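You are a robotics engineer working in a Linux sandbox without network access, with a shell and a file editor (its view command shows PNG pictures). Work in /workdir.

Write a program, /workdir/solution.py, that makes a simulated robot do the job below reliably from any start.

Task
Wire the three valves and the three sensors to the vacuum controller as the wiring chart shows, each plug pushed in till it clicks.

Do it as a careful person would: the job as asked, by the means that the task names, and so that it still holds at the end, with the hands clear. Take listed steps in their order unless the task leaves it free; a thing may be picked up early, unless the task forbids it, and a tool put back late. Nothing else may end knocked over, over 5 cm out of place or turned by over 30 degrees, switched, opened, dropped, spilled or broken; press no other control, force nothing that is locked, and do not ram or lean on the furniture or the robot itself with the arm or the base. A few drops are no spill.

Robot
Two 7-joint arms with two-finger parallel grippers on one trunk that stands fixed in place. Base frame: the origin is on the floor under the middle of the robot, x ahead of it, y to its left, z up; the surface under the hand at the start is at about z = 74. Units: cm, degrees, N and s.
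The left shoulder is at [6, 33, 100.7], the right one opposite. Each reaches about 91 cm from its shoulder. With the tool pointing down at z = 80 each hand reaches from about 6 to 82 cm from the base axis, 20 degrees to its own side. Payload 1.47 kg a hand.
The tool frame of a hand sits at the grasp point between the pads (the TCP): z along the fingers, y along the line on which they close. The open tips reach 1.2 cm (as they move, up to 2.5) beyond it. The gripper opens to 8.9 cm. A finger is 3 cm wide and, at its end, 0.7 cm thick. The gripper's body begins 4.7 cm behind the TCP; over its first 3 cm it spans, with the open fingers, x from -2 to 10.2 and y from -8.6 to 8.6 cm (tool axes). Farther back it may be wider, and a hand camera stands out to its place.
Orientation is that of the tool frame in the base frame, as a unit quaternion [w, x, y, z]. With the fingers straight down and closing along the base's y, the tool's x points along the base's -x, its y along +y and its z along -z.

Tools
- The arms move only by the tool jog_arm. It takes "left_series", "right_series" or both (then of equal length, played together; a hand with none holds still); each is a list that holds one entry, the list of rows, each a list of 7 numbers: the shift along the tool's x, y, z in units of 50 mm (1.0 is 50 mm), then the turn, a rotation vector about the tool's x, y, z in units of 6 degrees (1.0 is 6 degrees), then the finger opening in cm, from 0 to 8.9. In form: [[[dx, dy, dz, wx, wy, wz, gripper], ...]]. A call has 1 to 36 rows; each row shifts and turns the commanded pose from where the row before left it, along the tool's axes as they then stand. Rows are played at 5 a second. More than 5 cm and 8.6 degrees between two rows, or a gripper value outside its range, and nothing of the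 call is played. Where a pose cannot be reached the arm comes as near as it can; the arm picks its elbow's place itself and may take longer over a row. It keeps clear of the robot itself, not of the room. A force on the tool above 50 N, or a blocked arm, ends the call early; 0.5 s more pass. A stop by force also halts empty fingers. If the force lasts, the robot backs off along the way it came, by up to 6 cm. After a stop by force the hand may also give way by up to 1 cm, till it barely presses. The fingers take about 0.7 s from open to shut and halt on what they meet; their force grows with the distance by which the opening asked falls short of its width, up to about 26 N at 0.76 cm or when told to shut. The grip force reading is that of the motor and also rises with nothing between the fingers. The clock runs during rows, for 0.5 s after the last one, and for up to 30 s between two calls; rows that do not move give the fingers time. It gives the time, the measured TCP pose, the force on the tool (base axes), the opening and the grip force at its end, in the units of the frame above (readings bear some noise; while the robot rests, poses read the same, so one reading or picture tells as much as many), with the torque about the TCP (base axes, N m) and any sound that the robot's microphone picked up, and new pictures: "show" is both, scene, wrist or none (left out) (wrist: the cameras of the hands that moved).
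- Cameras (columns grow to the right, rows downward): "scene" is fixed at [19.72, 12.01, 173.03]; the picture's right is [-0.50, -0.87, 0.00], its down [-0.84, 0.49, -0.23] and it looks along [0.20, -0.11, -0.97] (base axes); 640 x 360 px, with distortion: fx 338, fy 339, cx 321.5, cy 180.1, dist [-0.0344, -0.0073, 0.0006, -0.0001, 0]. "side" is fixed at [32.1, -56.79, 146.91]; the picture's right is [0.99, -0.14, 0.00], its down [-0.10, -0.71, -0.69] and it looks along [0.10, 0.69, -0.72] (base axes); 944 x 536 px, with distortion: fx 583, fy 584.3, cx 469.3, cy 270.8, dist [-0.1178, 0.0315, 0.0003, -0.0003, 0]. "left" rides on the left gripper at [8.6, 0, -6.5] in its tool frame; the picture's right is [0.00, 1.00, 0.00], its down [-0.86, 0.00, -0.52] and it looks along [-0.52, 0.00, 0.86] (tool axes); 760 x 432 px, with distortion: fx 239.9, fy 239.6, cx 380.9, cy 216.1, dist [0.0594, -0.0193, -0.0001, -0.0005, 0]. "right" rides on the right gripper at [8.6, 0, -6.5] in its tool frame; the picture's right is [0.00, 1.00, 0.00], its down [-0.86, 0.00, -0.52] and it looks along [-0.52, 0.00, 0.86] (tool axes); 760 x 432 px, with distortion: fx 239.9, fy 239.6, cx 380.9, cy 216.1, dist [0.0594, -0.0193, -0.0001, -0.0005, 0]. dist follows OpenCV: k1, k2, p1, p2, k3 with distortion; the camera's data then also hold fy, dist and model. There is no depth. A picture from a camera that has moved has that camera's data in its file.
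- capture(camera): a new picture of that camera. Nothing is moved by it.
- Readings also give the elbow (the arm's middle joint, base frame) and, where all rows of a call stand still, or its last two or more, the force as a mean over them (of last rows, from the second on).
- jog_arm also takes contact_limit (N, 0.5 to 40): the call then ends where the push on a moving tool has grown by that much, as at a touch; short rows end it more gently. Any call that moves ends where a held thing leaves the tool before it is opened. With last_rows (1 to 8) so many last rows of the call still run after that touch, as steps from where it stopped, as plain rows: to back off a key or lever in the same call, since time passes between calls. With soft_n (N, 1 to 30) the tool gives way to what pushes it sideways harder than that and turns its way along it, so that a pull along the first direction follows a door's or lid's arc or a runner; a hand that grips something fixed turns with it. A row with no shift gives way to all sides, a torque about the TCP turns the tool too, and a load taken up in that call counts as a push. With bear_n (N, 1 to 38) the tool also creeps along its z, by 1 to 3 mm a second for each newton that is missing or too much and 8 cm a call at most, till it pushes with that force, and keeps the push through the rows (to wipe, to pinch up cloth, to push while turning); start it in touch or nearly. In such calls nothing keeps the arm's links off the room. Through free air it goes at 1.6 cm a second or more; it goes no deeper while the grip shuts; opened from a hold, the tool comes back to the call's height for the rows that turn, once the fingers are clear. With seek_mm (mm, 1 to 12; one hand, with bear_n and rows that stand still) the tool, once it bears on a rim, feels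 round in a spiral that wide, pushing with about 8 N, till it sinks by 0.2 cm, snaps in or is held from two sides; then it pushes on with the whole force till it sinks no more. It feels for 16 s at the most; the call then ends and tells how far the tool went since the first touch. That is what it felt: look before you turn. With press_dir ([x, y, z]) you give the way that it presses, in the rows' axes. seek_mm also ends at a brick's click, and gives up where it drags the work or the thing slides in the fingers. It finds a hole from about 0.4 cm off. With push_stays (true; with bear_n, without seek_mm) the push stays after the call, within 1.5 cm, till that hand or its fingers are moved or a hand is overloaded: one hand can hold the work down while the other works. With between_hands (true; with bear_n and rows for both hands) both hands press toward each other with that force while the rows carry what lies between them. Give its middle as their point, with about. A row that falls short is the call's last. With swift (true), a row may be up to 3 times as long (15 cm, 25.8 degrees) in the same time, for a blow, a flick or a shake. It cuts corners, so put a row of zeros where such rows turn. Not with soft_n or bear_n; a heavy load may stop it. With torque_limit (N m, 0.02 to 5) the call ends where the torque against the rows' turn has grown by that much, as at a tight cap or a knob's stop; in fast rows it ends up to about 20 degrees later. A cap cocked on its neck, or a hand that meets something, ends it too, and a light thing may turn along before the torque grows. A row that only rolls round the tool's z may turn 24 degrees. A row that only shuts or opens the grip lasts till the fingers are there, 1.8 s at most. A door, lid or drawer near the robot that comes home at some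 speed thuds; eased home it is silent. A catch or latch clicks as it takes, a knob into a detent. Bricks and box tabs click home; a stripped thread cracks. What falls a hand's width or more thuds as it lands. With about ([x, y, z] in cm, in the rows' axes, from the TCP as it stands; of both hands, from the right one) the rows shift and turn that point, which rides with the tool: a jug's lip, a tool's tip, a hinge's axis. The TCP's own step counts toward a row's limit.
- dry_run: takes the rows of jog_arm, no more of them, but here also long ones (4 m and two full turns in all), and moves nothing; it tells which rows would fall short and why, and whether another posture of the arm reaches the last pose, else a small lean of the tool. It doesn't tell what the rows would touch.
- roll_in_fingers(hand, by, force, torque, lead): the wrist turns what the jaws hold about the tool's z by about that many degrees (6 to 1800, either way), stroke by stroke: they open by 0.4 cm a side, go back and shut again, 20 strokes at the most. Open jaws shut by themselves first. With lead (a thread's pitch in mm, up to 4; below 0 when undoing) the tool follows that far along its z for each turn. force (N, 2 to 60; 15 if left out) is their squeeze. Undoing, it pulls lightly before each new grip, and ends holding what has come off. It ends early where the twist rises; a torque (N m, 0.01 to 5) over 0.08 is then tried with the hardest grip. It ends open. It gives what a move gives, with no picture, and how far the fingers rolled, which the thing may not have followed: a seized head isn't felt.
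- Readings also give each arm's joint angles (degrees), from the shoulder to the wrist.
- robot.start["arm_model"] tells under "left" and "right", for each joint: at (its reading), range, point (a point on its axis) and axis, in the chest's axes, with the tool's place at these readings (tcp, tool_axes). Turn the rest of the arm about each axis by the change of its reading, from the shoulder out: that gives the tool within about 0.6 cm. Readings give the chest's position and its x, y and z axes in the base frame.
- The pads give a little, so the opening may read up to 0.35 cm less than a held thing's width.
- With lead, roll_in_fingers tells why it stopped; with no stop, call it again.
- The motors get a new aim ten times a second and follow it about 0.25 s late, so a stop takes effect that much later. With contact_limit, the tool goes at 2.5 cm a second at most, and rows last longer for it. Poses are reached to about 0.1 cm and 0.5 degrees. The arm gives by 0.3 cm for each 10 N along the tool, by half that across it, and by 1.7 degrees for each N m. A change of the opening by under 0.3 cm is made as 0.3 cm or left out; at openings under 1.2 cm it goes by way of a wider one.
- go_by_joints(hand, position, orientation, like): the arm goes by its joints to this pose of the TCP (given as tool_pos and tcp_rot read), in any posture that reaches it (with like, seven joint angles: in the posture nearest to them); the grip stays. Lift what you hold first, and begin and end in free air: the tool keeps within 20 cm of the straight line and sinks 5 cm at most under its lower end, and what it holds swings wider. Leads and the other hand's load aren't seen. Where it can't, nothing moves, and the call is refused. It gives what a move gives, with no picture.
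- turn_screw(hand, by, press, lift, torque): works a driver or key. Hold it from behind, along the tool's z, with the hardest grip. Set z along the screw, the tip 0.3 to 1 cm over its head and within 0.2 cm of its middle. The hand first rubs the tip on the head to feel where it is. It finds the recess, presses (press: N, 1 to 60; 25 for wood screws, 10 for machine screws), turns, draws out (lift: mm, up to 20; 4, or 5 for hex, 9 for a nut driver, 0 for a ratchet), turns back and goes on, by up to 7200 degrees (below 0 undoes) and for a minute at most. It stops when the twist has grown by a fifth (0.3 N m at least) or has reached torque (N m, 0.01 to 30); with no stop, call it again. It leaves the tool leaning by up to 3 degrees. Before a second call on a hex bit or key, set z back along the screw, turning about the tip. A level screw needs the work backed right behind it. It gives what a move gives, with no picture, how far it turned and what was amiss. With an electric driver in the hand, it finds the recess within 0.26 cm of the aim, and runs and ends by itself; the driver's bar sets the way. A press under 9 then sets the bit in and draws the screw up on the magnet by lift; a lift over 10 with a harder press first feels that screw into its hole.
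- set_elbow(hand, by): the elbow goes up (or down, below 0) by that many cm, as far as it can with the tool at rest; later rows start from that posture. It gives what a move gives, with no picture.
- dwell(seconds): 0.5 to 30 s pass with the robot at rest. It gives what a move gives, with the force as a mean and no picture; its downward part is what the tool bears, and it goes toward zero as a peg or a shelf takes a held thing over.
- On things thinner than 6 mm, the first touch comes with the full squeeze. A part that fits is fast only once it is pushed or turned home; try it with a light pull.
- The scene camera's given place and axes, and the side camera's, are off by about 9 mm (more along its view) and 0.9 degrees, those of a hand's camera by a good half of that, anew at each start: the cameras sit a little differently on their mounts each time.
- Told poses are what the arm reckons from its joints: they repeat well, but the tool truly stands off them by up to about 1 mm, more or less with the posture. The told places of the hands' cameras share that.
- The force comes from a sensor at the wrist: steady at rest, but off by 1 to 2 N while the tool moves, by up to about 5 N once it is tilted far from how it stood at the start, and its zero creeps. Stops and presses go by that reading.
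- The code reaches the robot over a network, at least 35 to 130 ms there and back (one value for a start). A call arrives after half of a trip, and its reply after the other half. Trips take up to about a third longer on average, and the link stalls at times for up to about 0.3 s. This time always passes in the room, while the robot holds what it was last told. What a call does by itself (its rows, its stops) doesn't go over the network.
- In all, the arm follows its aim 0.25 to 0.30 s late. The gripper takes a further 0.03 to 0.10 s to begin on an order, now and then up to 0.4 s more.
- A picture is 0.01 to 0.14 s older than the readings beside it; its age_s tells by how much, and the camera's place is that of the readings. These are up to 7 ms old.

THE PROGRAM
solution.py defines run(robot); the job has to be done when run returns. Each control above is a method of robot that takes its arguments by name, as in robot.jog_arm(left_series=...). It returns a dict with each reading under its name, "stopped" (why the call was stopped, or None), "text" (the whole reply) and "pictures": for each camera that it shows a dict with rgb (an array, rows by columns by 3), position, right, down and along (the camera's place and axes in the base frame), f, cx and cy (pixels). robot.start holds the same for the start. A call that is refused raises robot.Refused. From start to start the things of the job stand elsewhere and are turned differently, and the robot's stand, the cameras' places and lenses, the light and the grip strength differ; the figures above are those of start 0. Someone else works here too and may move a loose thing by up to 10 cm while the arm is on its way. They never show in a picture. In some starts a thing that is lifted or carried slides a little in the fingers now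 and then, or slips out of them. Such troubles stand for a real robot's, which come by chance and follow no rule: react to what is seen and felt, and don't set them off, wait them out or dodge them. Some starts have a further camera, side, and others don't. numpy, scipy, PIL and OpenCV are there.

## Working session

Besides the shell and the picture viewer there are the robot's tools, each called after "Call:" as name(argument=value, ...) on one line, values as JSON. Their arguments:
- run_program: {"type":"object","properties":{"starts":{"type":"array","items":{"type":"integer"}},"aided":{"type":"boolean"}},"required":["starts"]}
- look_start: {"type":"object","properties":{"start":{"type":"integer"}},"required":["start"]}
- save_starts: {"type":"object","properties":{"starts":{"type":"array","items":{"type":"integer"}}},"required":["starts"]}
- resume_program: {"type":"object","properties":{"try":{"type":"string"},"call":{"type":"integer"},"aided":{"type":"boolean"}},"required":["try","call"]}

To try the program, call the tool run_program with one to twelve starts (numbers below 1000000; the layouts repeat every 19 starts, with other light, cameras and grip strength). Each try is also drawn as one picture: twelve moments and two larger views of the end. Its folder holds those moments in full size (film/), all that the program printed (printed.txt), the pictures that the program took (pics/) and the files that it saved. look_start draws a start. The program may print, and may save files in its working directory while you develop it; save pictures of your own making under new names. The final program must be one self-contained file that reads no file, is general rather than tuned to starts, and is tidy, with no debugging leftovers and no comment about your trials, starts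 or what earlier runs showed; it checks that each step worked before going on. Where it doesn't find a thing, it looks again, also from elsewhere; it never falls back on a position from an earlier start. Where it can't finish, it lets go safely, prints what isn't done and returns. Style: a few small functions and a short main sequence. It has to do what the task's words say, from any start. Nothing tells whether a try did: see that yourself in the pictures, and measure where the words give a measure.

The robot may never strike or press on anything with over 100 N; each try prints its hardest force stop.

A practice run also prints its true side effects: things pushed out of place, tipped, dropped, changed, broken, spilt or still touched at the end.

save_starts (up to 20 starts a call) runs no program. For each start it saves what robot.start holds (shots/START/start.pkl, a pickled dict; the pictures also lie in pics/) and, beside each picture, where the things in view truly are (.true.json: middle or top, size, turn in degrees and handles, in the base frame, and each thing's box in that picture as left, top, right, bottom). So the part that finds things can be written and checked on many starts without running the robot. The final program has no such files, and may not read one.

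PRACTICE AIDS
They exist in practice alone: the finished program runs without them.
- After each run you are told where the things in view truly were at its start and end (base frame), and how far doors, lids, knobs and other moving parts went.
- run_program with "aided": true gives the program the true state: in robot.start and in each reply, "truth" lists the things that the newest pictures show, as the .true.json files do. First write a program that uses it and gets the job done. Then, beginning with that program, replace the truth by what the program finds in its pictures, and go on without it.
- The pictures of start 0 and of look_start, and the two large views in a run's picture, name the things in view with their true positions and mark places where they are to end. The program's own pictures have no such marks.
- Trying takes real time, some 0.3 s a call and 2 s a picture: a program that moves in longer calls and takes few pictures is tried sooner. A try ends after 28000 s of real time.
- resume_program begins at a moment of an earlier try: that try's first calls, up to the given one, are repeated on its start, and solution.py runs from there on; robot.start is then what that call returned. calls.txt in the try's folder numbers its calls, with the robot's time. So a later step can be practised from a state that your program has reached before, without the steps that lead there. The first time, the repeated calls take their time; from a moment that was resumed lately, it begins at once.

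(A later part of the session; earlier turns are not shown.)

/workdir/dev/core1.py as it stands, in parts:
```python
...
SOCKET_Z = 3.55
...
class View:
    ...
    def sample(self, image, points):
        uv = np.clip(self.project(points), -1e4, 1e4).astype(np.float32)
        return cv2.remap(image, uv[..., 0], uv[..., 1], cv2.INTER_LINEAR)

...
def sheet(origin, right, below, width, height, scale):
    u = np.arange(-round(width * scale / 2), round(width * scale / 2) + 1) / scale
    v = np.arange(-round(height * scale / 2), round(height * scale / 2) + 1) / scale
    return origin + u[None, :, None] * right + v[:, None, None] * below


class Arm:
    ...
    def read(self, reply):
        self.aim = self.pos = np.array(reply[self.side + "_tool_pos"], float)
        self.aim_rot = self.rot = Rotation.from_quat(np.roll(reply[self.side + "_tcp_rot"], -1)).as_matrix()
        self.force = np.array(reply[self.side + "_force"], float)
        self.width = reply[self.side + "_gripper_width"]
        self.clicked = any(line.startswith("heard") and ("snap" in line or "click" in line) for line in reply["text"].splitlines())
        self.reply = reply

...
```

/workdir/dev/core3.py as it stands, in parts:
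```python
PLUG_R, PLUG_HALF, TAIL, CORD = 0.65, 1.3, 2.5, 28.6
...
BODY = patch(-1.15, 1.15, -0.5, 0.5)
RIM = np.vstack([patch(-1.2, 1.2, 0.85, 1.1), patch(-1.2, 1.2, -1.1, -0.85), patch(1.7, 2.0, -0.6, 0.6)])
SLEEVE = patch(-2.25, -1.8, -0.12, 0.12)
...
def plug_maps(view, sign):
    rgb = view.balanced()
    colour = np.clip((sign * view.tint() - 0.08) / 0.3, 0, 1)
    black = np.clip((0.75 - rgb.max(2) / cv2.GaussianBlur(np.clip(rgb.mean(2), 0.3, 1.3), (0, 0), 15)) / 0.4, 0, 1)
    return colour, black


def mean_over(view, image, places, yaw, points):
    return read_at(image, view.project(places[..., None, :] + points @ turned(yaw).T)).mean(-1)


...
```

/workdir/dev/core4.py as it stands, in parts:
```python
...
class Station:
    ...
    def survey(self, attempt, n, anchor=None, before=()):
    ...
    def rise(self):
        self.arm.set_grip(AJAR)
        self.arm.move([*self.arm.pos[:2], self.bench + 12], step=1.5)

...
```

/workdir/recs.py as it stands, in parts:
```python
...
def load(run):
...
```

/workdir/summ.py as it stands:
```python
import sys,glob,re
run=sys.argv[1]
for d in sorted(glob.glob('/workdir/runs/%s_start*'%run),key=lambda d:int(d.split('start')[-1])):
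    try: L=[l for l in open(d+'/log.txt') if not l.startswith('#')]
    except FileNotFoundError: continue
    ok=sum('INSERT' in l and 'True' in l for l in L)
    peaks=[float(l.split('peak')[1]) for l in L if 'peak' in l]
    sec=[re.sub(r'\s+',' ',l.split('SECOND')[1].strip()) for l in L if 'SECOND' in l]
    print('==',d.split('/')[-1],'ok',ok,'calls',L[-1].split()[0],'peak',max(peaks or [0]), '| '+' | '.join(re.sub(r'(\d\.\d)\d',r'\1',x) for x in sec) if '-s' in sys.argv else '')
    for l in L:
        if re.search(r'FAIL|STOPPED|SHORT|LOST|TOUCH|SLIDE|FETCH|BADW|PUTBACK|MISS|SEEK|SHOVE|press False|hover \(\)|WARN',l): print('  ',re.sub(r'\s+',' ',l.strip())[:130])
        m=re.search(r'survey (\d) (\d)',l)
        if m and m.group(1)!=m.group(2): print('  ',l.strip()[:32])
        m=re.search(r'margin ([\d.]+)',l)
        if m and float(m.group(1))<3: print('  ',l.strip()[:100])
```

Call:
run_program(starts=[0,4,6,8,11,16], aided=true)

```text
start 0: the program ran to its end; ended at 532 s after 356 calls; force stops 0; side effects: none; picture: runs/012_start0/film.png
truly, at the start (base frame, cm): orange lead middle [31.5, 13.6, 74.5]; orange plug middle [40.6, 11.0, 74.6], turned 64.0 degrees; orange plug middle [38.6, 7.6, 74.6], turned 63.0 degrees; orange lead middle [33.6, 18.9, 74.3]; orange plug middle [42.6, 21.6, 74.6], turned 96.0 degrees; orange plug middle [42.8, 18.0, 74.6], turned 98.0 degrees; orange lead middle [31.5, 34.5, 74.3]; orange plug middle [40.9, 33.7, 74.6], turned 71.0 degrees; orange plug middle [39.4, 29.4, 74.6], turned 71.0 degrees; blue lead middle [38.6, -0.2, 74.3]; blue plug middle [48.1, 2.0, 74.6], turned 89.0 degrees; blue plug middle [48.0, -2.6, 74.6], turned 89.0 degrees; blue lead middle [30.3, -5.9,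 74.3]; blue plug middle [40.0, -6.5, 74.6], turned 73.0 degrees; blue plug middle [38.7, -10.9, 74.6], turned 73.0 degrees; blue lead middle [37.0, -22.0, 74.3]
truly, at the end (base frame, cm): orange lead middle [43.2, 14.8, 76.0]; orange plug middle [51.7, 21.8, 77.6], turned 90.0 degrees; orange plug middle [51.6, 7.9, 77.6], turned 89.0 degrees; orange lead middle [44.4, 22.0, 75.9]; orange plug middle [51.8, 31.2, 77.6], turned 90.0 degrees; orange plug middle [51.8, 11.8, 77.6], turned 88.0 degrees; orange lead middle [43.0, 21.0, 76.0]; orange plug middle [51.7, 26.5, 77.6], turned 90.0 degrees; orange plug middle [51.7, 15.5, 77.6], turned 90.0 degrees; blue lead middle [44.1, -5.3, 76.1]; blue plug middle [52.0, 4.1, 77.6], turned 90.0 degrees; blue plug middle [52.0, -14.5, 77.6], turned 90.0 degrees; blue lead middle [42.9, -4.7, 76.0]; blue plug middle [52.0, 0.3, 77.6], turned 90.0 degrees; blue plug middle [51.9, -9.8, 77.6], turned 90.0 degrees; blue lead middle [43.4, -11.4, 76.2]

start 4: the program ran to its end; ended at 863 s after 539 calls; force stops 0; side effects: none; picture: runs/012_start4/film.png
truly, at the start (base frame, cm): orange lead middle [27.5, -8.3, 74.3]; orange plug middle [35.2, -2.9, 74.6], turned 111.0 degrees; orange plug middle [36.9, -7.2, 74.6], turned 111.0 degrees; orange lead middle [30.7, 3.6, 74.3]; orange plug middle [39.0, 8.3, 74.6], turned 106.0 degrees; orange plug middle [40.2, 3.9, 74.6], turned 106.0 degrees; orange lead middle [30.7, 23.2, 74.3]; orange plug middle [39.7, 20.3, 74.6], turned 58.0 degrees; orange plug middle [37.3, 16.4, 74.6], turned 58.0 degrees; blue lead middle [25.5, -11.9, 74.5]; blue plug middle [35.2, -11.5, 74.7], turned 83.0 degrees; blue plug middle [34.5, -15.4, 74.6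], turned 81.0 degrees; blue lead middle [23.4, -23.5, 74.4]; blue plug middle [32.4, -22.1, 74.6], turned -76.0 degrees; blue plug middle [32.1, -26.6, 74.7], turned -116.0 degrees; blue lead middle [33.1, -35.0, 74.3]
truly, at the end (base frame, cm): orange lead middle [38.1, -0.3, 77.1]; orange plug middle [46.7, 6.8, 77.6], turned 91.0 degrees; orange plug middle [46.8, -7.1, 77.6], turned 89.0 degrees; orange lead middle [41.2, 6.5, 77.1]; orange plug middle [46.7, 16.2, 77.5], turned 90.0 degrees; orange plug middle [46.7, -3.2, 77.6], turned 89.0 degrees; orange lead middle [37.9, 5.7, 78.0]; orange plug middle [46.7, 11.5, 77.5], turned 91.0 degrees; orange plug middle [46.8, 0.5, 77.6], turned 90.0 degrees; blue lead middle [36.4, -8.2, 74.4]; blue plug middle [44.6, -10.5, 74.7], turned -92.0 degrees; blue plug middle [44.9, -12.8, 74.8], turned -127.0 degrees; blue lead middle [44.3, -18.2, 76.8]; blue plug middle [46.9, -24.8, 77.6], turned -91.0 degrees; blue plug middle [46.9, -14.7, 77.6], turned -90.0 degrees; blue lead middle [42.0, -22.5, 78.0]

start 6: the program ran to its end; ended at 578 s after 402 calls; force stops 0; side effects: none; picture: runs/012_start6/film.png
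truly, at the start (base frame, cm): orange lead middle [31.7, 7.1, 74.6]; orange plug middle [38.2, 14.0, 74.7], turned 122.0 degrees; orange plug middle [40.9, 9.6, 74.7], turned 119.0 degrees; orange lead middle [39.7, 18.8, 74.3]; orange plug middle [48.9, 20.8, 74.6], turned 88.0 degrees; orange plug middle [48.8, 16.2, 74.6], turned 88.0 degrees; orange lead middle [36.8, 31.1, 74.3]; orange plug middle [44.3, 36.9, 74.6], turned 114.0 degrees; orange plug middle [46.2, 32.7, 74.6], turned 114.0 degrees; blue lead middle [34.3, 7.0, 74.3]; blue plug middle [43.7, 4.6, 74.6], turned 62.0 degrees; blue plug middle [41.7, 0.5, 74.6], turned 60.0 degrees; blue lead middle [37.0, -10.3, 74.3]; blue plug middle [46.2, -7.1, 74.6], turned 96.0 degrees; blue plug middle [46.7, -11.7, 74.6], turned 95.0 degrees; blue lead middle [38.9, -17.8, 74.3]
truly, at the end (base frame, cm): orange lead middle [43.3, 14.8, 76.0]; orange plug middle [51.7, 21.8, 77.5], turned 90.0 degrees; orange plug middle [51.8, 7.9, 77.6], turned 89.0 degrees; orange lead middle [47.5, 22.0, 76.3]; orange plug middle [51.7, 31.3, 77.6], turned 88.0 degrees; orange plug middle [51.7, 11.8, 77.6], turned 88.0 degrees; orange lead middle [43.0, 21.0, 76.0]; orange plug middle [51.8, 26.5, 77.6], turned 90.0 degrees; orange plug middle [51.8, 15.5, 77.6], turned 90.0 degrees; blue lead middle [44.0, -5.1, 76.5]; blue plug middle [52.0, 4.1, 77.6], turned 90.0 degrees; blue plug middle [52.0, -14.5, 77.6], turned 90.0 degrees; blue lead middle [42.9, -4.7, 76.0]; blue plug middle [52.0, 0.3, 77.6], turned 90.0 degrees; blue plug middle [51.9, -9.8, 77.6], turned 90.0 degrees; blue lead middle [43.5, -11.4, 76.1]

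start 8: the program ran to its end; ended at 530 s after 367 calls; force stops 0; side effects: none; picture: runs/012_start8/film.png
truly, at the start (base frame, cm): orange lead middle [34.4, -3.2, 74.3]; orange plug middle [43.9, -2.7, 74.6], turned 79.0 degrees; orange plug middle [43.0, -7.2, 74.6], turned 79.0 degrees; orange lead middle [35.0, 8.8, 74.5]; orange plug middle [44.1, 7.9, 74.6], turned 70.0 degrees; orange plug middle [43.5, 4.4, 74.6], turned 75.0 degrees; orange lead middle [34.8, 12.3, 74.3]; orange plug middle [42.5, 17.7, 74.6], turned 115.0 degrees; orange plug middle [43.7, 14.9, 74.6], turned 119.0 degrees; blue lead middle [35.5, -18.0, 74.3]; blue plug middle [42.5, -12.1, 74.6], turned 111.0 degrees; blue plug middle [45.8, -16.6, 74.6], turned 107.0 degrees; blue lead middle [35.0, -20.5, 74.6]; blue plug middle [44.6, -21.8, 74.7], turned 70.0 degrees; blue plug middle [43.1, -25.7, 74.6], turned 70.0 degrees; blue lead middle [27.8, -34.7, 74.3]
truly, at the end (base frame, cm): orange lead middle [43.3, -0.1, 75.9]; orange plug middle [51.8, 6.8, 77.6], turned 91.0 degrees; orange plug middle [51.7, -7.0, 77.6], turned 89.0 degrees; orange lead middle [46.6, 9.7, 78.4]; orange plug middle [51.7, 11.5, 77.6], turned 90.0 degrees; orange plug middle [51.7, 0.6, 77.6], turned 87.0 degrees; orange lead middle [44.1, 6.5, 76.4]; orange plug middle [51.6, 16.2, 77.6], turned 90.0 degrees; orange plug middle [51.8, -3.2, 77.6], turned 89.0 degrees; blue lead middle [44.0, -20.1, 76.3]; blue plug middle [51.9, -10.9, 77.6], turned 91.0 degrees; blue plug middle [52.0, -29.5, 77.6], turned 90.0 degrees; blue lead middle [42.9, -19.7, 76.0]; blue plug middle [52.0, -14.7, 77.6], turned 90.0 degrees; blue plug middle [51.9, -24.8, 77.6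], turned 90.0 degrees; blue lead middle [43.5, -26.3, 76.3]

start 11: the program ran to its end; ended at 425 s after 277 calls; force stops 0; side effects: none; picture: runs/012_start11/film.png
truly, at the start (base frame, cm): orange lead middle [33.2, 1.1, 74.3]; orange plug middle [40.0, 7.8, 74.6], turned 122.0 degrees; orange plug middle [42.2, 3.7, 74.6], turned 122.0 degrees; orange lead middle [31.1, 12.8, 74.3]; orange plug middle [39.1, 18.0, 74.6], turned 109.0 degrees; orange plug middle [40.6, 13.7, 74.6], turned 109.0 degrees; orange lead middle [23.8, 23.9, 74.3]; orange plug middle [33.3, 24.5, 74.6], turned 80.0 degrees; orange plug middle [32.4, 20.0, 74.6], turned 80.0 degrees; blue lead middle [30.9, -9.1, 74.8]; blue plug middle [39.6, -5.0, 74.6], turned -58.0 degrees; blue plug middle [39.7, -8.2, 74.7], turned -94.0 degrees; blue lead middle [26.0, -12.5, 74.3]; blue plug middle [35.7, -11.2, 74.6], turned 84.0 degrees; blue plug middle [35.1, -15.8, 74.6], turned 84.0 degrees; blue lead middle [31.5, -29.6, 74.3]
truly, at the end (base frame, cm): orange lead middle [38.3, 9.9, 75.9]; orange plug middle [46.8, 16.8, 77.5], turned 90.0 degrees; orange plug middle [46.7, 2.9, 77.6], turned 90.0 degrees; orange lead middle [38.6, 16.7, 75.8]; orange plug middle [46.7, 21.5, 77.6], turned 90.0 degrees; orange plug middle [46.6, 10.5, 77.6], turned 91.0 degrees; orange lead middle [39.1, 16.5, 76.5]; orange plug middle [46.8, 26.2, 77.6], turned 90.0 degrees; orange plug middle [46.7, 6.7, 77.6], turned 89.0 degrees; blue lead middle [38.1, -25.2, 74.3]; blue plug middle [46.0, -19.4, 74.7], turned -54.0 degrees; blue plug middle [45.7, -21.2, 74.9], turned -73.0 degrees; blue lead middle [39.1, -10.0, 75.4]; blue plug middle [47.0, -0.9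, 77.6], turned 90.0 degrees; blue plug middle [44.0, -23.9, 74.8], turned 23.0 degrees; blue lead middle [32.0, -32.4, 74.3]

start 16: the program ran to its end; ended at 690 s after 436 calls; force stops 3, the hardest at 78 N; side effects: none; picture: runs/012_start16/film.png
truly, at the start (base frame, cm): orange lead middle [29.0, 6.3, 74.3]; orange plug middle [37.7, 2.7, 74.6], turned 54.0 degrees; orange plug middle [35.1, -0.9, 74.6], turned 54.0 degrees; orange lead middle [26.7, 11.0, 74.5]; orange plug middle [36.0, 11.8, 74.6], turned 82.0 degrees; orange plug middle [35.7, 8.4, 74.7], turned 84.0 degrees; orange lead middle [27.9, 21.4, 74.3]; orange plug middle [37.0, 24.2, 74.6], turned 93.0 degrees; orange plug middle [37.3, 19.6, 74.6], turned 93.0 degrees; blue lead middle [26.2, -8.0, 74.3]; blue plug middle [35.8, -5.4, 74.6], turned 96.0 degrees; blue plug middle [35.4, -9.3, 74.6], turned 96.0 degrees; blue lead middle [23.2, -17.0, 74.4]; blue plug middle [32.3, -16.3, 74.6], turned -81.0 degrees; blue plug middle [31.6, -20.5, 74.8], turned -119.0 degrees; blue lead middle [31.8, -28.0, 74.3]
truly, at the end (base frame, cm): orange lead middle [38.3, 4.8, 76.0]; orange plug middle [46.8, 11.8, 77.6], turned 91.0 degrees; orange plug middle [46.8, -2.1, 77.6], turned 90.0 degrees; orange lead middle [38.8, 13.1, 76.9]; orange plug middle [46.7, 16.5, 77.5], turned 89.0 degrees; orange plug middle [46.7, 5.6, 77.6], turned 88.0 degrees; orange lead middle [39.2, 11.4, 76.4]; orange plug middle [46.7, 21.2, 77.6], turned 90.0 degrees; orange plug middle [46.8, 1.7, 77.6], turned 90.0 degrees; blue lead middle [39.0, -15.8, 78.2]; blue plug middle [47.0, -5.9, 77.6], turned 91.0 degrees; blue plug middle [46.9, -24.5, 77.6], turned 90.0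 degrees; blue lead middle [38.3, -16.4, 76.2]; blue plug middle [47.0, -19.8, 77.6], turned -90.0 degrees; blue plug middle [47.0, -9.7, 77.6], turned -90.0 degrees; blue lead middle [38.8, -19.9, 76.6]
```

```bash
cd /workdir; python3 summ.py 012 -s
```

```text
== 012_start0 ok 12 calls 354 peak 22.0 | 4 [-9.7 9.1] 48 1 | 5 [-7.2 8.5] 38 1 | 3 [-12.6 10.4] 61 1 | 6 [-4.7 6.6] 21 1 | 7 [-13.2 9.4] 70 1 | 8 [-10.1 12.0] 52 1
== 012_start4 ok 10 calls 537 peak 20.1 | 4 [-9.3 9.6] 47 1 | 5 [-10.3 9.2] 52 1 | 3 [-10.3 12.5] 55 1 | 3 [-12.0 9.7] -117 1 | 3 [-10.5 13.1] 57 1 | 3 [-4.0 10.3] -188 1 | 3 [-6.6 10.6] 3 1 | 3 [-1.5 10.5] 1 1 | 8 [-10.3 7.7] 59 1 | 9 [-16.5 1.6] 22 1 | 9 [-15.6 2.9] 109 1 | 9 [-13.3 3.3] 86 1 | 9 [-12.6 5.6] 81 1 | 9 [-11.8 5.6 ] 81 1
   47 [004_survey] survey 4 5 (([35
   156 SLIDE stopped at [-2.3 -3.57 0.14]
   157 BADWIDTH
   163 [020_hover] hover ()
   170 TOUCH at [ 0.07 -0.01 0.19]
   173 WITHDRAW STOPPED [ 1.2 -0.2 -0.3]
   174 LIFT STOPPED 82.06 [ 3.8 0.1 -2.4] 1.28
   191 press False [ 0.25 -0.34 0.06] [-2.3 -0.3 -0.3] peak 19.40
   193 [024_fail] SHOVE [ 0.23 -0.36 0.05] [-3.1 -0.9 -0.4] TRUE [-1.09 0.2 1.38] yaw 45.0 tilt 175
   202 press False [ 0.52 0.11 -0. ] [0.2 0.3 0. ] peak 0
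   204 PUTBACK 0.00
   213 TOUCH at [ 0.03 -0.09 0.21]
   230 press False [ 0.64 -0.04 0.38] [-14.7 1.1 -0.4] peak 14.70
   232 [028_fail] SHOVE [ 0.63 -0.03 0.43] [-3.3 0.3 0.4] TRUE [-0.89 0.06 1.29] yaw 105.0 tilt 179
   241 press False [ 0.57 -0.08 0.16] [2.3 0.3 1. ] peak 0
   243 PUTBACK 0.00
   252 TOUCH at [ 0.09 -0.02 0.21]
   254 BADWIDTH
   263 TOUCH at [ 0.02 -0.09 0.15]
   306 TOUCH at [-0.01 0.05 0.27]
   307 SLIDE stopped at [-3.54 -1.16 0.26]
   308 BADWIDTH
   368 TOUCH at [0.05 0.04 0.73]
   377 TOUCH at [ 0.04 -0.09 0.57]
   414 BADWIDTH
   426 WITHDRAW STOPPED [ 2.1 -2. 0.5]
   427 LIFT STOPPED 83.30 [ 2.9 -2.4 -1.6] 1.37
   428 CARRY STOPPED [-6.37 -7.13 3.68] [ 1.2 -3.4 -1.1] 1.37
   428 PUTBACK 1.37
   440 TOUCH at [0.16 0.04 0.24]
   442 BADWIDTH
   451 TOUCH at [ 0.07 -0.02 0.81]
   464 LIFT STOPPED 83.63 [ 3.1 0.9 -1.9] 1.24
   488 SLIDE stopped at [-5.24 -2.59 0.06]
   489 BADWIDTH
   498 TOUCH at [-0.04 0.02 0.69]
   508 SLIDE stopped at [-4.97 -2.61 -0.06]
   509 BADWIDTH
   520 BADWIDTH
   531 BADWIDTH
   535 [071_survey] survey 1 2 (([ 
   535 FAIL first
== 012_start6 ok 12 calls 400 peak 28.4 | 4 [-5.3 6.7] 26 1 | 5 [-13.2 10.0] 72 1 | 3 [-11.4 10.8] 71 1 | 3 [-7.7 11.2] 47 1 | 7 [-7.7 8.8] 43 1 | 8 [-11.4 8.9] 53 1 | 6 [-8.7 9.0] 47 1
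   155 WITHDRAW STOPPED [2.7 1.5 0.4]
   156 LIFT STOPPED 82.32 [ 2.9 2. -1.6] 1.20
   179 press False [ 0.39 0.02 -0.21] [14.6 1.9 1.4] peak 28.40
   181 [019_fail] SHOVE [ 0.36 0.03 -0.24] [-6.2 1.1 4.7] TRUE [ 0.23 -0.03 0.96] yaw 96.0 tilt 70
   189 press False [ 0.53 -0.1 -0.76] [20. -0.1 -4.1] peak 0
   191 PUTBACK 0.07
== 012_start8 ok 12 calls 365 peak 23.2 | 3 [-6.6 8.1] 35 1 | 5 [-5.7 7.2 ] 26 1 | 4 [-14.2 13.8] 68 1 | 4 [-11.4 17.4] 64 1 | 7 [-10.4 8.3] 50 1 | 6 [-5.3 7.1] 25 1 | 8 [-14.2 9.5] 72 1
   159 WITHDRAW STOPPED [3.2 0.2 0. ]
   160 LIFT STOPPED 81.70 [ 4.4 0.2 -1.8] 1.21
   162 CARRY STOPPED [-0.01 -0.01 2.01] [ 0.4 -0.5 -0.5] 0.71
   162 PUTBACK 0.71
== 012_start11 ok 7 calls 275 peak 20.4 | 3 [-7.8 8.1] 37 1 | 5 [-5.9 7.4] 29 1 | 4 [-15.2 12.7] 77 1 | 6 [-12.4 9.5] 68 1 | 6 [-10.1 13.7] 64 1 | 6 [-8.1 17.3] 65 1 | 6 [-5.8 21.0] 64 1 | 6 [-4.9 21.7] 65 1
   225 BADWIDTH
   236 BADWIDTH
   247 BADWIDTH
   251 [029_survey] survey 3 5 (([ 
   260 BADWIDTH
   270 SLIDE stopped at [-0.46 0.85 -0.07]
   271 BADWIDTH
   273 FAIL second
== 012_start16 ok 12 calls 434 peak 22.0 | 3 [-8.8 8.7] 44 1 | 5 [-6.0 7.6] 37 1 | 4 [-13.0 14.9] 70 1 | 4 [-12.1 17.7] 73 1 | 4 [-11.1 19.5] 79 1 | 8 [-9.0 8.5] 48 1 | 6 [-8.4 8.7] 43 1 | 9 [-3.2 1.9] 49 1 | 9 [-2.6 -0.8] 13 1 | 9 [-4.7 -3.5] -14 1
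   155 BADWIDTH
   166 BADWIDTH
   321 SLIDE stopped at [-2.34 -0.46 -0. ]
   322 BADWIDTH
   331 TOUCH at [0.03 0.01 0.17]
   333 BADWIDTH
   342 TOUCH at [0.09 0.12 0.21]
   344 BADWIDTH
   353 TOUCH at [-0.06 0.01 0.53]
   362 TOUCH at [-0.05 0.06 0.37]
   391 FETCH 5.50 0.00 True 0.28
   401 SLIDE stopped at [-2.59 0.59 -0.04]
   403 FETCH 4.50 0.00 True 0.68
```

```bash
cd /workdir && grep -n -i 'passed its limit' runs/012_start16/log.txt | cut -c1-260; grep -B8 -m1 'passed its limit' runs/012_start16/log.txt | cut -c1-150; python3 recs.py 012_start4 4 1.0 crop=190,0,570,300 17 18 19 21 22 23 24 26 27 28 30 32
```

```text
141:# 169       > stops so far: 1, the hardest at 62 N | stopped in row 5 (left hand): the force on the tool passed its limit at 62 N (the readings are from after the stop); the commanded pose is now the measured one
470:# 362       > stops so far: 2, the hardest at 62 N | stopped in row 12 (right hand): the force on the tool passed its limit at 50 N (the readings are from after the stop); the commanded pose is now the measured one
542:# 406       > stops so far: 3, the hardest at 78 N | stopped in row 3 (right hand): the force on the tool passed its limit at 78 N (the readings are from after the stop); the commanded pose is now the measured one
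  159 [018_survey] survey 1 1 (([36.08 19.52] 73))
  159   pairs ((0 1)) [2.34] margin None
  159 SECOND 4 [-12.11  17.77] 73 1
# 161    plug score 1.26 [36.08 19.69 74.68] 70.00
  161 [019_hover] hover (([36.04 19.51] 74.50 0.07)) TRUE [-0.12  0.01  0.02] dyaw -0 tilt 87
  161   entry 0.00 3.25 False [0 0 0 0 0 0] [0.07 0.07 0.07 0.07 0.03 0.   0.   0.   0.05 0.07]
  166 grasp [ 0.29 -0.1   0.2 ] 0.64 [ 2.3 -1.8  0.8]
  166   BADWIDTH
# 169       > stops so far: 1, the hardest at 62 N | stopped in row 5 (left hand): the force on the tool passed its limit at 62 N (the readings are fr
```

View /workdir/v/z.png

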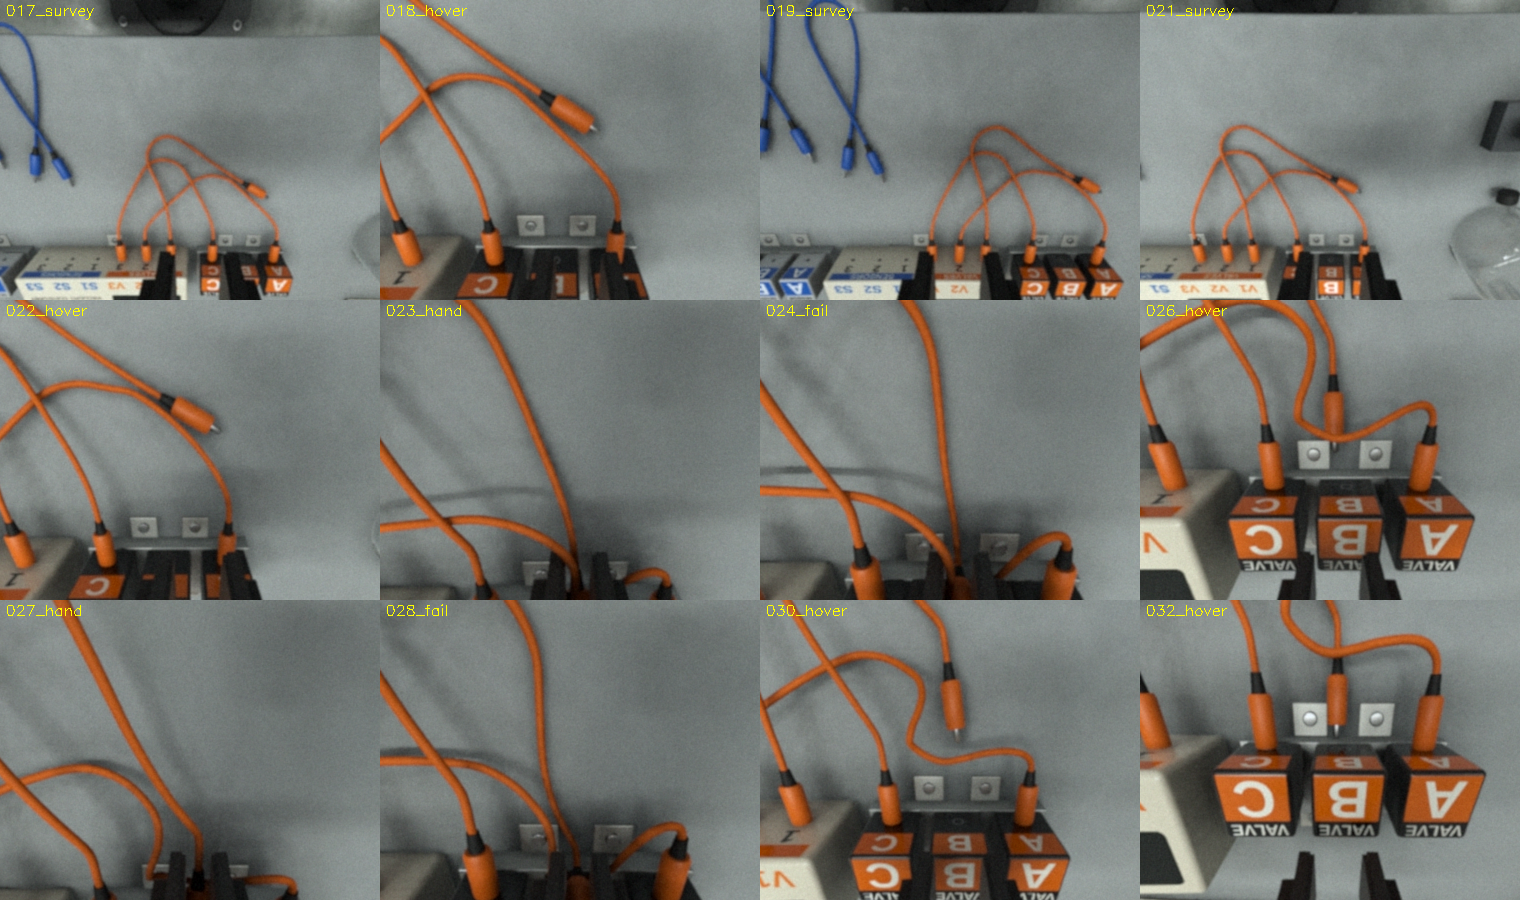

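```bash
cd /workdir
grep -v '^#' runs/012_start11/log.txt | sed -n '/survey 6 6.*-5/,$p' | grep -E 'hover|entry|grasp|PLAN|pairs' | head -12 | cut -c1-170; python3 recs.py 012_start11 4 1.0 crop=190,0,570,300 20 23 24 26 && cp v/z.png v/a.png; python3 recs.py 012_start16 4 1.0 crop=190,0,570,300 16 17 19 21 36 37 39 43 && cp v/z.png v/b.png; python3 -c "
import cv2,numpy as np
cv2.imwrite('v/z.png',np.vstack([cv2.imread('v/%s.png'%n) for n in 'ab']))"
```

```text
  190   pairs ((0 5) (1 2) (3 4)) [3.25 3.84 3.17] margin 35.21
  190 PLAN 0 (6 10) (0.01 0.00)
  192 [021_hover] hover (([ 35.5  -11.26] -6.80 0.01)) TRUE [ 0.19  0.08 -0.07] dyaw 1 tilt 90
  192   entry 0.00 0.00 False [0 0 0 0 0 0] [0.01 0.06 0.09 0.09 0.09 0.06 0.01 0.   0.   0.  ]
  196 grasp [ 0.07 -0.05 -0.11] 1.29 [ 0.1  0.1 -0.1]
  218   pairs ((0 5) (1 2) (3 4)) [2.44 3.73 2.86] margin 8.94
  220 [024_hover] hover (([ 35.7  -10.46] -64.10 0.07)) TRUE [0.17 0.03 0.13] dyaw -3 tilt 84
  220   entry 0.00 5.50 False [0 0 0 0 0 0] [0.07 0.17 0.22 0.25 0.19 0.18 0.06 0.   0.   0.  ]
  225 grasp [0.   0.05 0.06] 0.26 [ 0.   0.2 -0.4]
  229   pairs ((0 1) (2 3) (4 5)) [4.05 3.44 5.32] margin 6.68
  231 [026_hover] hover (([ 37.98 -14.5 ] -64.40 0.05)) TRUE [ 0.19 -0.07  0.03] dyaw -1 tilt 85
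  231   entry 0.00 5.25 False [0 0 0 0 0 0] [0.05 0.06 0.22 0.23 0.21 0.16 0.09 0.   0.   0.  ]
```

View /workdir/v/z.png

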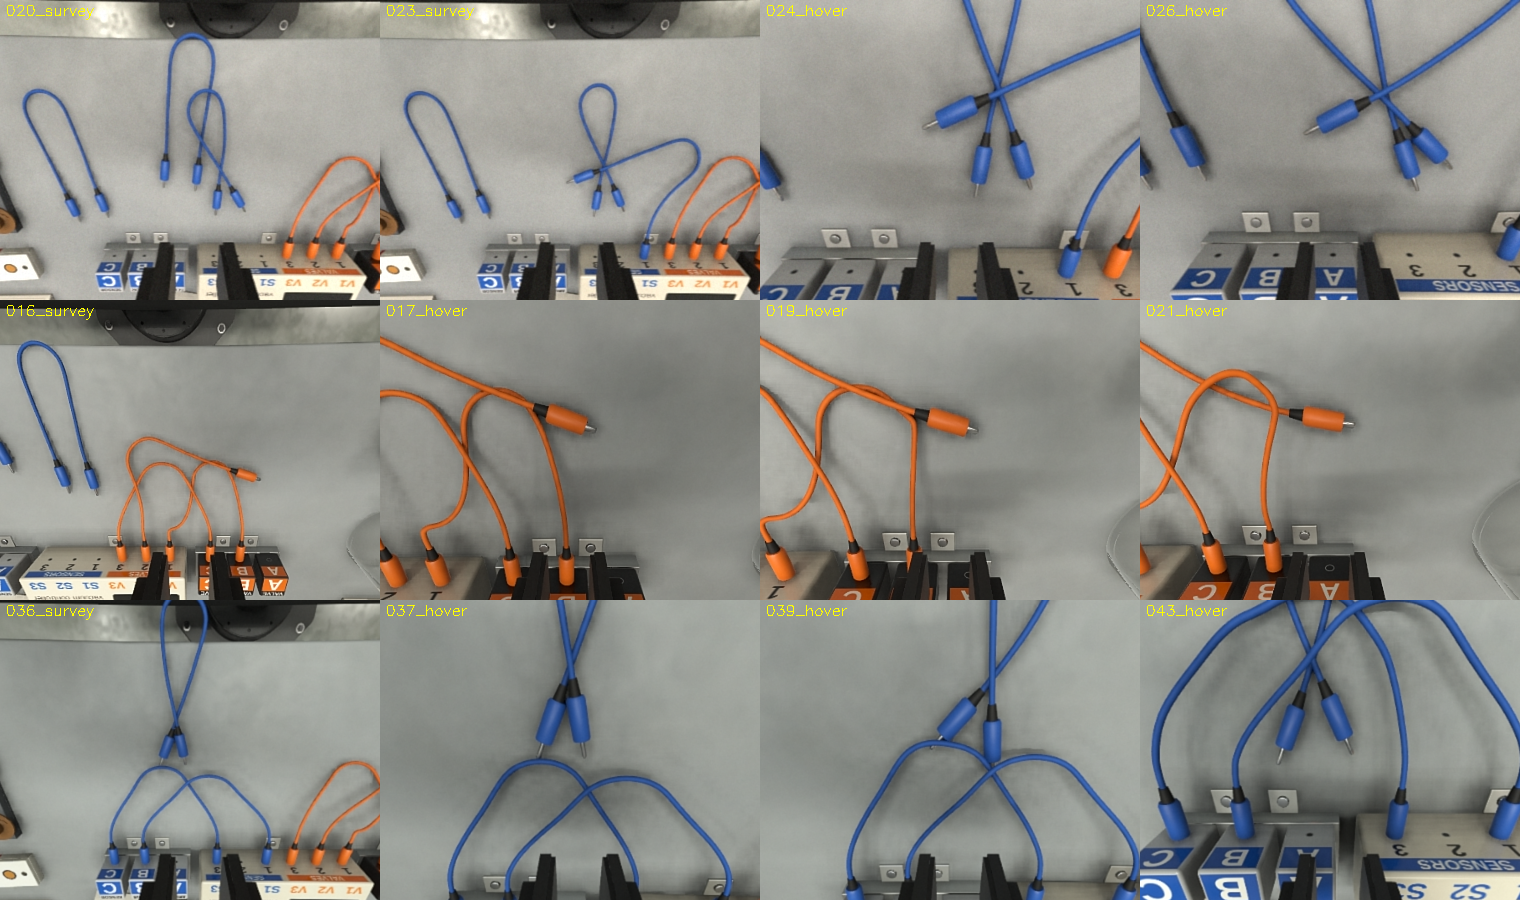

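```bash
cd /workdir
cat > t_det.py <<'EOF'
import sys,glob,re,numpy as np
exec(''.join(open('/workdir/dev/core%d.py'%i).read() for i in (1,2,3)))
from recs import load
np.set_printoptions(precision=2, suppress=True, linewidth=250)
def log(*a,**k): pass
def cases(runs):
    for d in sorted(sum([glob.glob('/workdir/runs/%s_start*'%r) for r in runs],[])):
        run=d.split('/')[-1]
        L=open(d+'/log.txt').read().split('\n')
        cals=[(int(l.split()[0]),np.array(re.search(r'\[(.*?)\]',l).group(1).split(),float)) for l in L if ' cal ' in l]
        for r in load(run):
            if 'survey' in r['name']:
                k=sum(c<r['call'] for c,_ in cals)-1
                yield run,r,cals[k][1][6:9],1-2*k
def one(c):
    run,r,centre,sign=c
    view=View(r['pic'],r['mount'])
    places=sheet(centre+[-16.5,13*sign,PLUG_R-SOCKET_Z],-Y,-X,64,32,4)
    colour,black=plug_maps(view,sign)
    places=places[ndi.uniform_filter(view.sample(colour,places),3)>0.9]
    yaws=np.arange(-180.,180,10)
    F=np.array([[mean_over(view,im,places,yaw,P) for yaw in yaws] for im,P in ((colour,BODY),(colour,RIM),(black,SLEEVE))])
    T=[t for t in r['truth'] if t['name']==('orange' if sign>0 else 'blue')+' plug']
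    return run,r['name'],sign,centre,places,F,T,len(r['truth'])
if __name__=='__main__':
    from multiprocessing import Pool
    import pickle
    R=Pool(8).map(one,list(cases(sys.argv[1:])))
    pickle.dump(R,open('/workdir/det.pkl','wb')); print(len(R))
EOF
nproc; time python3 t_det.py 011 012
cat > t_det2.py <<'EOF'
import pickle,numpy as np
np.set_printoptions(precision=2, suppress=True, linewidth=250)
R=pickle.load(open('det.pkl','rb'))
for w in ((1,1,.3),(1,.5,.3),(1,.5,.6),(1,.3,.5)):
    tr,fa=[],[]
    for run,name,sign,centre,places,F,T,n in R:
        if not len(places): continue
        S=w[0]*F[0]-w[1]*F[1]+w[2]*F[2]; best=S.max(0); arg=S.argmax(0)
        C=np.array([t['centre'] for t in T]).reshape(-1,3); used=set()
        for _ in range(10):
            i=best.argmax()
            if best[i]<=0: break
            d=np.linalg.norm((C-places[i])[:,:2],axis=1) if len(C) else np.array([9])
            rec=(round(best[i],2),run[2:],name[:3],(places[i]-centre)[:2],F[:,arg[i],i],arg[i]*10-180)
            if d.min()<0.9 and C[d.argmin(),2]<76.5: tr.append(rec); used.add(d.argmin())
            elif sign>0 or len(T)==6 or best[i]<0.8*sum(w[::2]): fa.append(rec)
            best[np.linalg.norm(places-places[i],axis=1)<1.3]=0
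        for k,t in enumerate(T):
            if k not in used and t['centre'][2]<76.5 and w[1]==1: print('missed',run,name,t['centre']-centre,t['tilt'])
    tr.sort(key=lambda r:r[0]); fa.sort(key=lambda r:-r[0])
    print(w,len(tr),'true low',[r[0] for r in tr[:10]],'false high',[r[0] for r in fa[:10]])
    if w==(1,.5,.6):
        for r in tr[:6]+fa[:8]: print('   ',*r)
EOF
python3 t_det2.py | sed 's/np.float32//g;s/np.float64//g'
```

```text
2
140
missed 011_start4 035_survey [ -2.8  -19.55  -2.96] 90
missed 012_start11 029_survey [ -3.66 -16.35  -2.87] 90
missed 012_start11 029_survey [ -3.16 -18.05  -2.67] 100
(1, 1, 0.3) 386 true low [(0.6), (0.6), (0.6), (0.6), (0.61), (0.61), (0.62), (0.62), (0.62), (0.63)] false high [(1.01), (1.0), (0.98), (0.97), (0.95), (0.93), (0.87), (0.87), (0.87), (0.86)]
(1, 0.5, 0.3) 382 true low [(0.63), (0.64), (0.64), (0.65), (0.65), (0.65), (0.78), (0.86), (0.93), (0.95)] false high [(1.07), (1.04), (1.02), (0.98), (0.97), (0.96), (0.95), (0.95), (0.94), (0.92)]
(1, 0.5, 0.6) 383 true low [(0.63), (0.64), (0.64), (0.65), (0.65), (0.65), (0.79), (0.99), (1.02), (1.08)] false high [(1.35), (1.31), (1.26), (1.24), (1.24), (1.22), (1.22), (1.19), (1.19), (1.17)]
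    0.63 2_start8 013 [-10.25  23.5 ] [0.67 0.08 0.  ] -160
    0.64 2_start8 001 [-10.25  23.5 ] [0.68 0.08 0.  ] -160
    0.64 2_start8 010 [-10.25  23.5 ] [0.68 0.08 0.  ] -160
    0.65 1_start0 004 [-15.25   2.25] [0.7  0.09 0.  ] 160
    0.65 1_start0 007 [-15.25   2.25] [0.69 0.09 0.  ] 160
    0.65 2_start8 007 [-10.25  23.5 ] [0.69 0.08 0.  ] -160
    1.35 2_start4 019 [-12.25  19.  ] [0.85 0.12 0.93] -110
    1.31 2_start4 021 [-12.25  19.  ] [0.85 0.15 0.9 ] -110
    1.26 1_start12 035 [-14.5  -17.75] [0.76 0.11 0.92] 100
    1.24 2_start16 051 [ -0.75 -14.25] [0.79 0.28 1.  ] -110
    1.24 2_start16 051 [ -1. -16.] [0.85 0.42 1.  ] 60
    1.22 2_start16 051 [ -1.   -11.25] [0.82 0.2  0.83] 110
    1.22 2_start4 025 [-0.5 24.5] [0.8  0.3  0.96] 110
    1.19 2_start16 051 [ -1.   -20.75] [0.69 0.11 0.92] -70
(1, 0.3, 0.5) 380 true low [(0.64), (0.65), (0.66), (0.66), (0.67), (1.0), (1.06), (1.07), (1.09), (1.2)] false high [(1.28), (1.25), (1.2), (1.19), (1.19), (1.18), (1.13), (1.13), (1.11), (1.1)]
real	0m14.403s
user	0m22.916s
sys	0m0.945s
```

```bash
cd /workdir && cat > t_det2.py <<'EOF'
import pickle,numpy as np
np.set_printoptions(precision=2, suppress=True, linewidth=250)
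R=pickle.load(open('det.pkl','rb'))
for w in ((1,1,.3),(2,.6,.5),(2,1,.5),(3,1,.5)):
    tr,fa=[],[]
    for run,name,sign,centre,places,F,T,n in R:
        if not len(places): continue
        S=w[0]*F[0]-w[1]*F[1]+w[2]*F[2]-w[0]+1; best=S.max(0); arg=S.argmax(0)
        best[(places-centre)[:,0]>-1.8]=0
        C=np.array([t['centre'] for t in T]).reshape(-1,3); used=set()
        for _ in range(10):
            i=best.argmax()
            if best[i]<=0: break
            d=np.linalg.norm((C-places[i])[:,:2],axis=1) if len(C) else np.array([9])
            rec=(round(float(best[i]),2),run[2:],name[:3],(places[i]-centre)[:2],F[:,arg[i],i],arg[i]*10-180)
            if d.min()<1.1 and C[d.argmin(),2]<76.5 and d.argmin() not in used: tr.append(rec); used.add(d.argmin())
            elif sign>0 or len(T)==6 or F[0,arg[i],i]<0.93: fa.append(rec)
            best[np.linalg.norm(places-places[i],axis=1)<1.1]=0
            a=np.radians(arg[i]*10-180); D=places-places[i]; u=D[:,0]*np.cos(a)+D[:,1]*np.sin(a); v=-D[:,0]*np.sin(a)+D[:,1]*np.cos(a)
            best[(abs(u+1.2)<3.3)&(abs(v)<0.9)]=0
        for k,t in enumerate(T):
            if k not in used and t['centre'][2]<76.5 and w[0]==3: print('missed',run,name,t['centre']-centre,t['tilt'])
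    tr.sort(key=lambda r:r[0]); fa.sort(key=lambda r:-r[0])
    print(w,len(tr),'true low',[r[0] for r in tr[:10]],'false high',[r[0] for r in fa[:10]])
    if w==(2,1,.5):
        for r in tr[:7]+fa[:7]: print('   ',*r)
EOF
python3 t_det2.py; grep -h -A1 'survey 4 5' runs/012_start4/log.txt | cut -c1-200;  grep -h 'survey 5 5' runs/012_start4/log.txt | head -1 | cut -c1-200
```

```text
(1, 1, 0.3) 375 true low [0.74, 0.75, 0.76, 0.81, 0.82, 0.83, 0.86, 0.86, 0.9, 0.9] false high [1.18, 1.18, 1.16, 1.16, 1.16, 1.16, 1.15, 1.15, 1.13, 1.01]
(2, 0.6, 0.5) 376 true low [0.63, 0.95, 0.95, 1.0, 1.07, 1.07, 1.07, 1.11, 1.12, 1.14] false high [1.3, 1.27, 1.25, 1.24, 1.24, 1.24, 1.23, 1.21, 1.1, 1.04]
(2, 1, 0.5) 376 true low [0.63, 0.82, 0.87, 0.9, 0.97, 0.97, 0.98, 0.99, 0.99, 1.0] false high [1.29, 1.27, 1.24, 1.24, 1.24, 1.24, 1.22, 1.2, 1.03, 1.0]
    0.63 2_start4 025 [-4.25 20.  ] [0.57 0.01 1.  ] -180
    0.82 2_start4 004 [-11.25   2.  ] [1.   0.34 0.32] 30
    0.87 2_start4 071 [-3.5  -3.75] [0.96 0.48 0.85] -30
    0.9 2_start8 004 [-9.    6.25] [0.98 0.13 0.11] -10
    0.97 2_start11 004 [-8.  7.] [1.   0.51 0.96] 30
    0.97 2_start16 047 [ -3.25 -17.75] [0.94 0.1  0.37] -40
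    0.98 2_start4 031 [-2.25 20.  ] [1.   0.45 0.88] 0
    1.29 2_start11 027 [ -8.  -26.5] [0.92 0.03 0.93] 10
    1.27 2_start6 030 [ -5. -27.] [0.91 0.01 0.91] -30
    1.24 2_start6 024 [ -5. -27.] [0.91 0.01 0.88] -30
    1.24 2_start6 024 [ -7.5 -31. ] [0.91 0.01 0.85] -40
    1.24 2_start6 027 [ -5. -27.] [0.9  0.01 0.89] -30
    1.24 2_start6 030 [ -7.5 -31. ] [0.91 0.01 0.87] -40
    1.22 2_start6 027 [ -7.5 -31. ] [0.91 0.01 0.82] -40
missed 012_start11 029_survey [ -3.66 -16.35  -2.87] 90
missed 012_start11 029_survey [ -3.16 -18.05  -2.67] 100
(3, 1, 0.5) 376 true low [0.2, 0.82, 0.84, 0.84, 0.88, 0.9, 0.95, 0.97, 0.97, 0.98] false high [1.21, 1.18, 1.15, 1.15, 1.14, 1.14, 1.14, 1.13, 0.89, 0.8]
   47 [004_survey] survey 4 5 (([35.16 -2.97] 20) ([37.24 16.27] -31) ([38.89  6.41] 46) ([39.69 20.13] -32))
#  49    plug score 1.21 [35.45 -2.87 74.69] 20.00
   49 [005_survey] survey 5 5 (([35.13 -3.01] 21) ([38.81  6.3 ] 47) ([37.17 16.22] -29) ([39.7 20.3] -27) ([37.14 -7.21] 19))
```

```bash
cd /workdir && cat > t_chart0.py <<'EOF'
import pickle,numpy as np
exec(''.join(open('/workdir/dev/core%d.py'%i).read() for i in (1,2,3)))
ims=[]
for s in (4,6,11,15):
    D=pickle.load(open('runs/006_start%d/log.pkl'%s,'rb'))
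    if s==4: print(type(D), list(D)[:30] if isinstance(D,dict) else [ (d.keys() if isinstance(d,dict) else type(d)) for d in D[:2]])
    k=[k for k in D if 'chart' in str(k)]
    c=D[k[0]]
    if s==4: print(k, c.keys())
    p=c['picture'] if 'picture' in c else c['pic'] if 'pic' in c else c
    ims.append(p['rgb'][:,:,::-1])
cv2.imwrite('v/z.png',np.vstack([np.hstack(ims[:2]),np.hstack(ims[2:])]))
EOF
python3 t_chart0.py
```

```text
<class 'dict'> ['left_look', 'left_rough', 'left_surveyA', 'left_surveyB', 'left_far0', 'left_far1', 'left_near0', 'left_near1', 'left_near2', 'left_chart', 'right_look', 'right_rough', 'right_surveyA', 'right_surveyB', 'right_far0', 'right_far1', 'right_near0', 'right_near1', 'right_near2', 'right_chart']
['left_chart', 'right_chart'] dict_keys(['pic', 'pos', 'rot', 'aim', 'width'])
```

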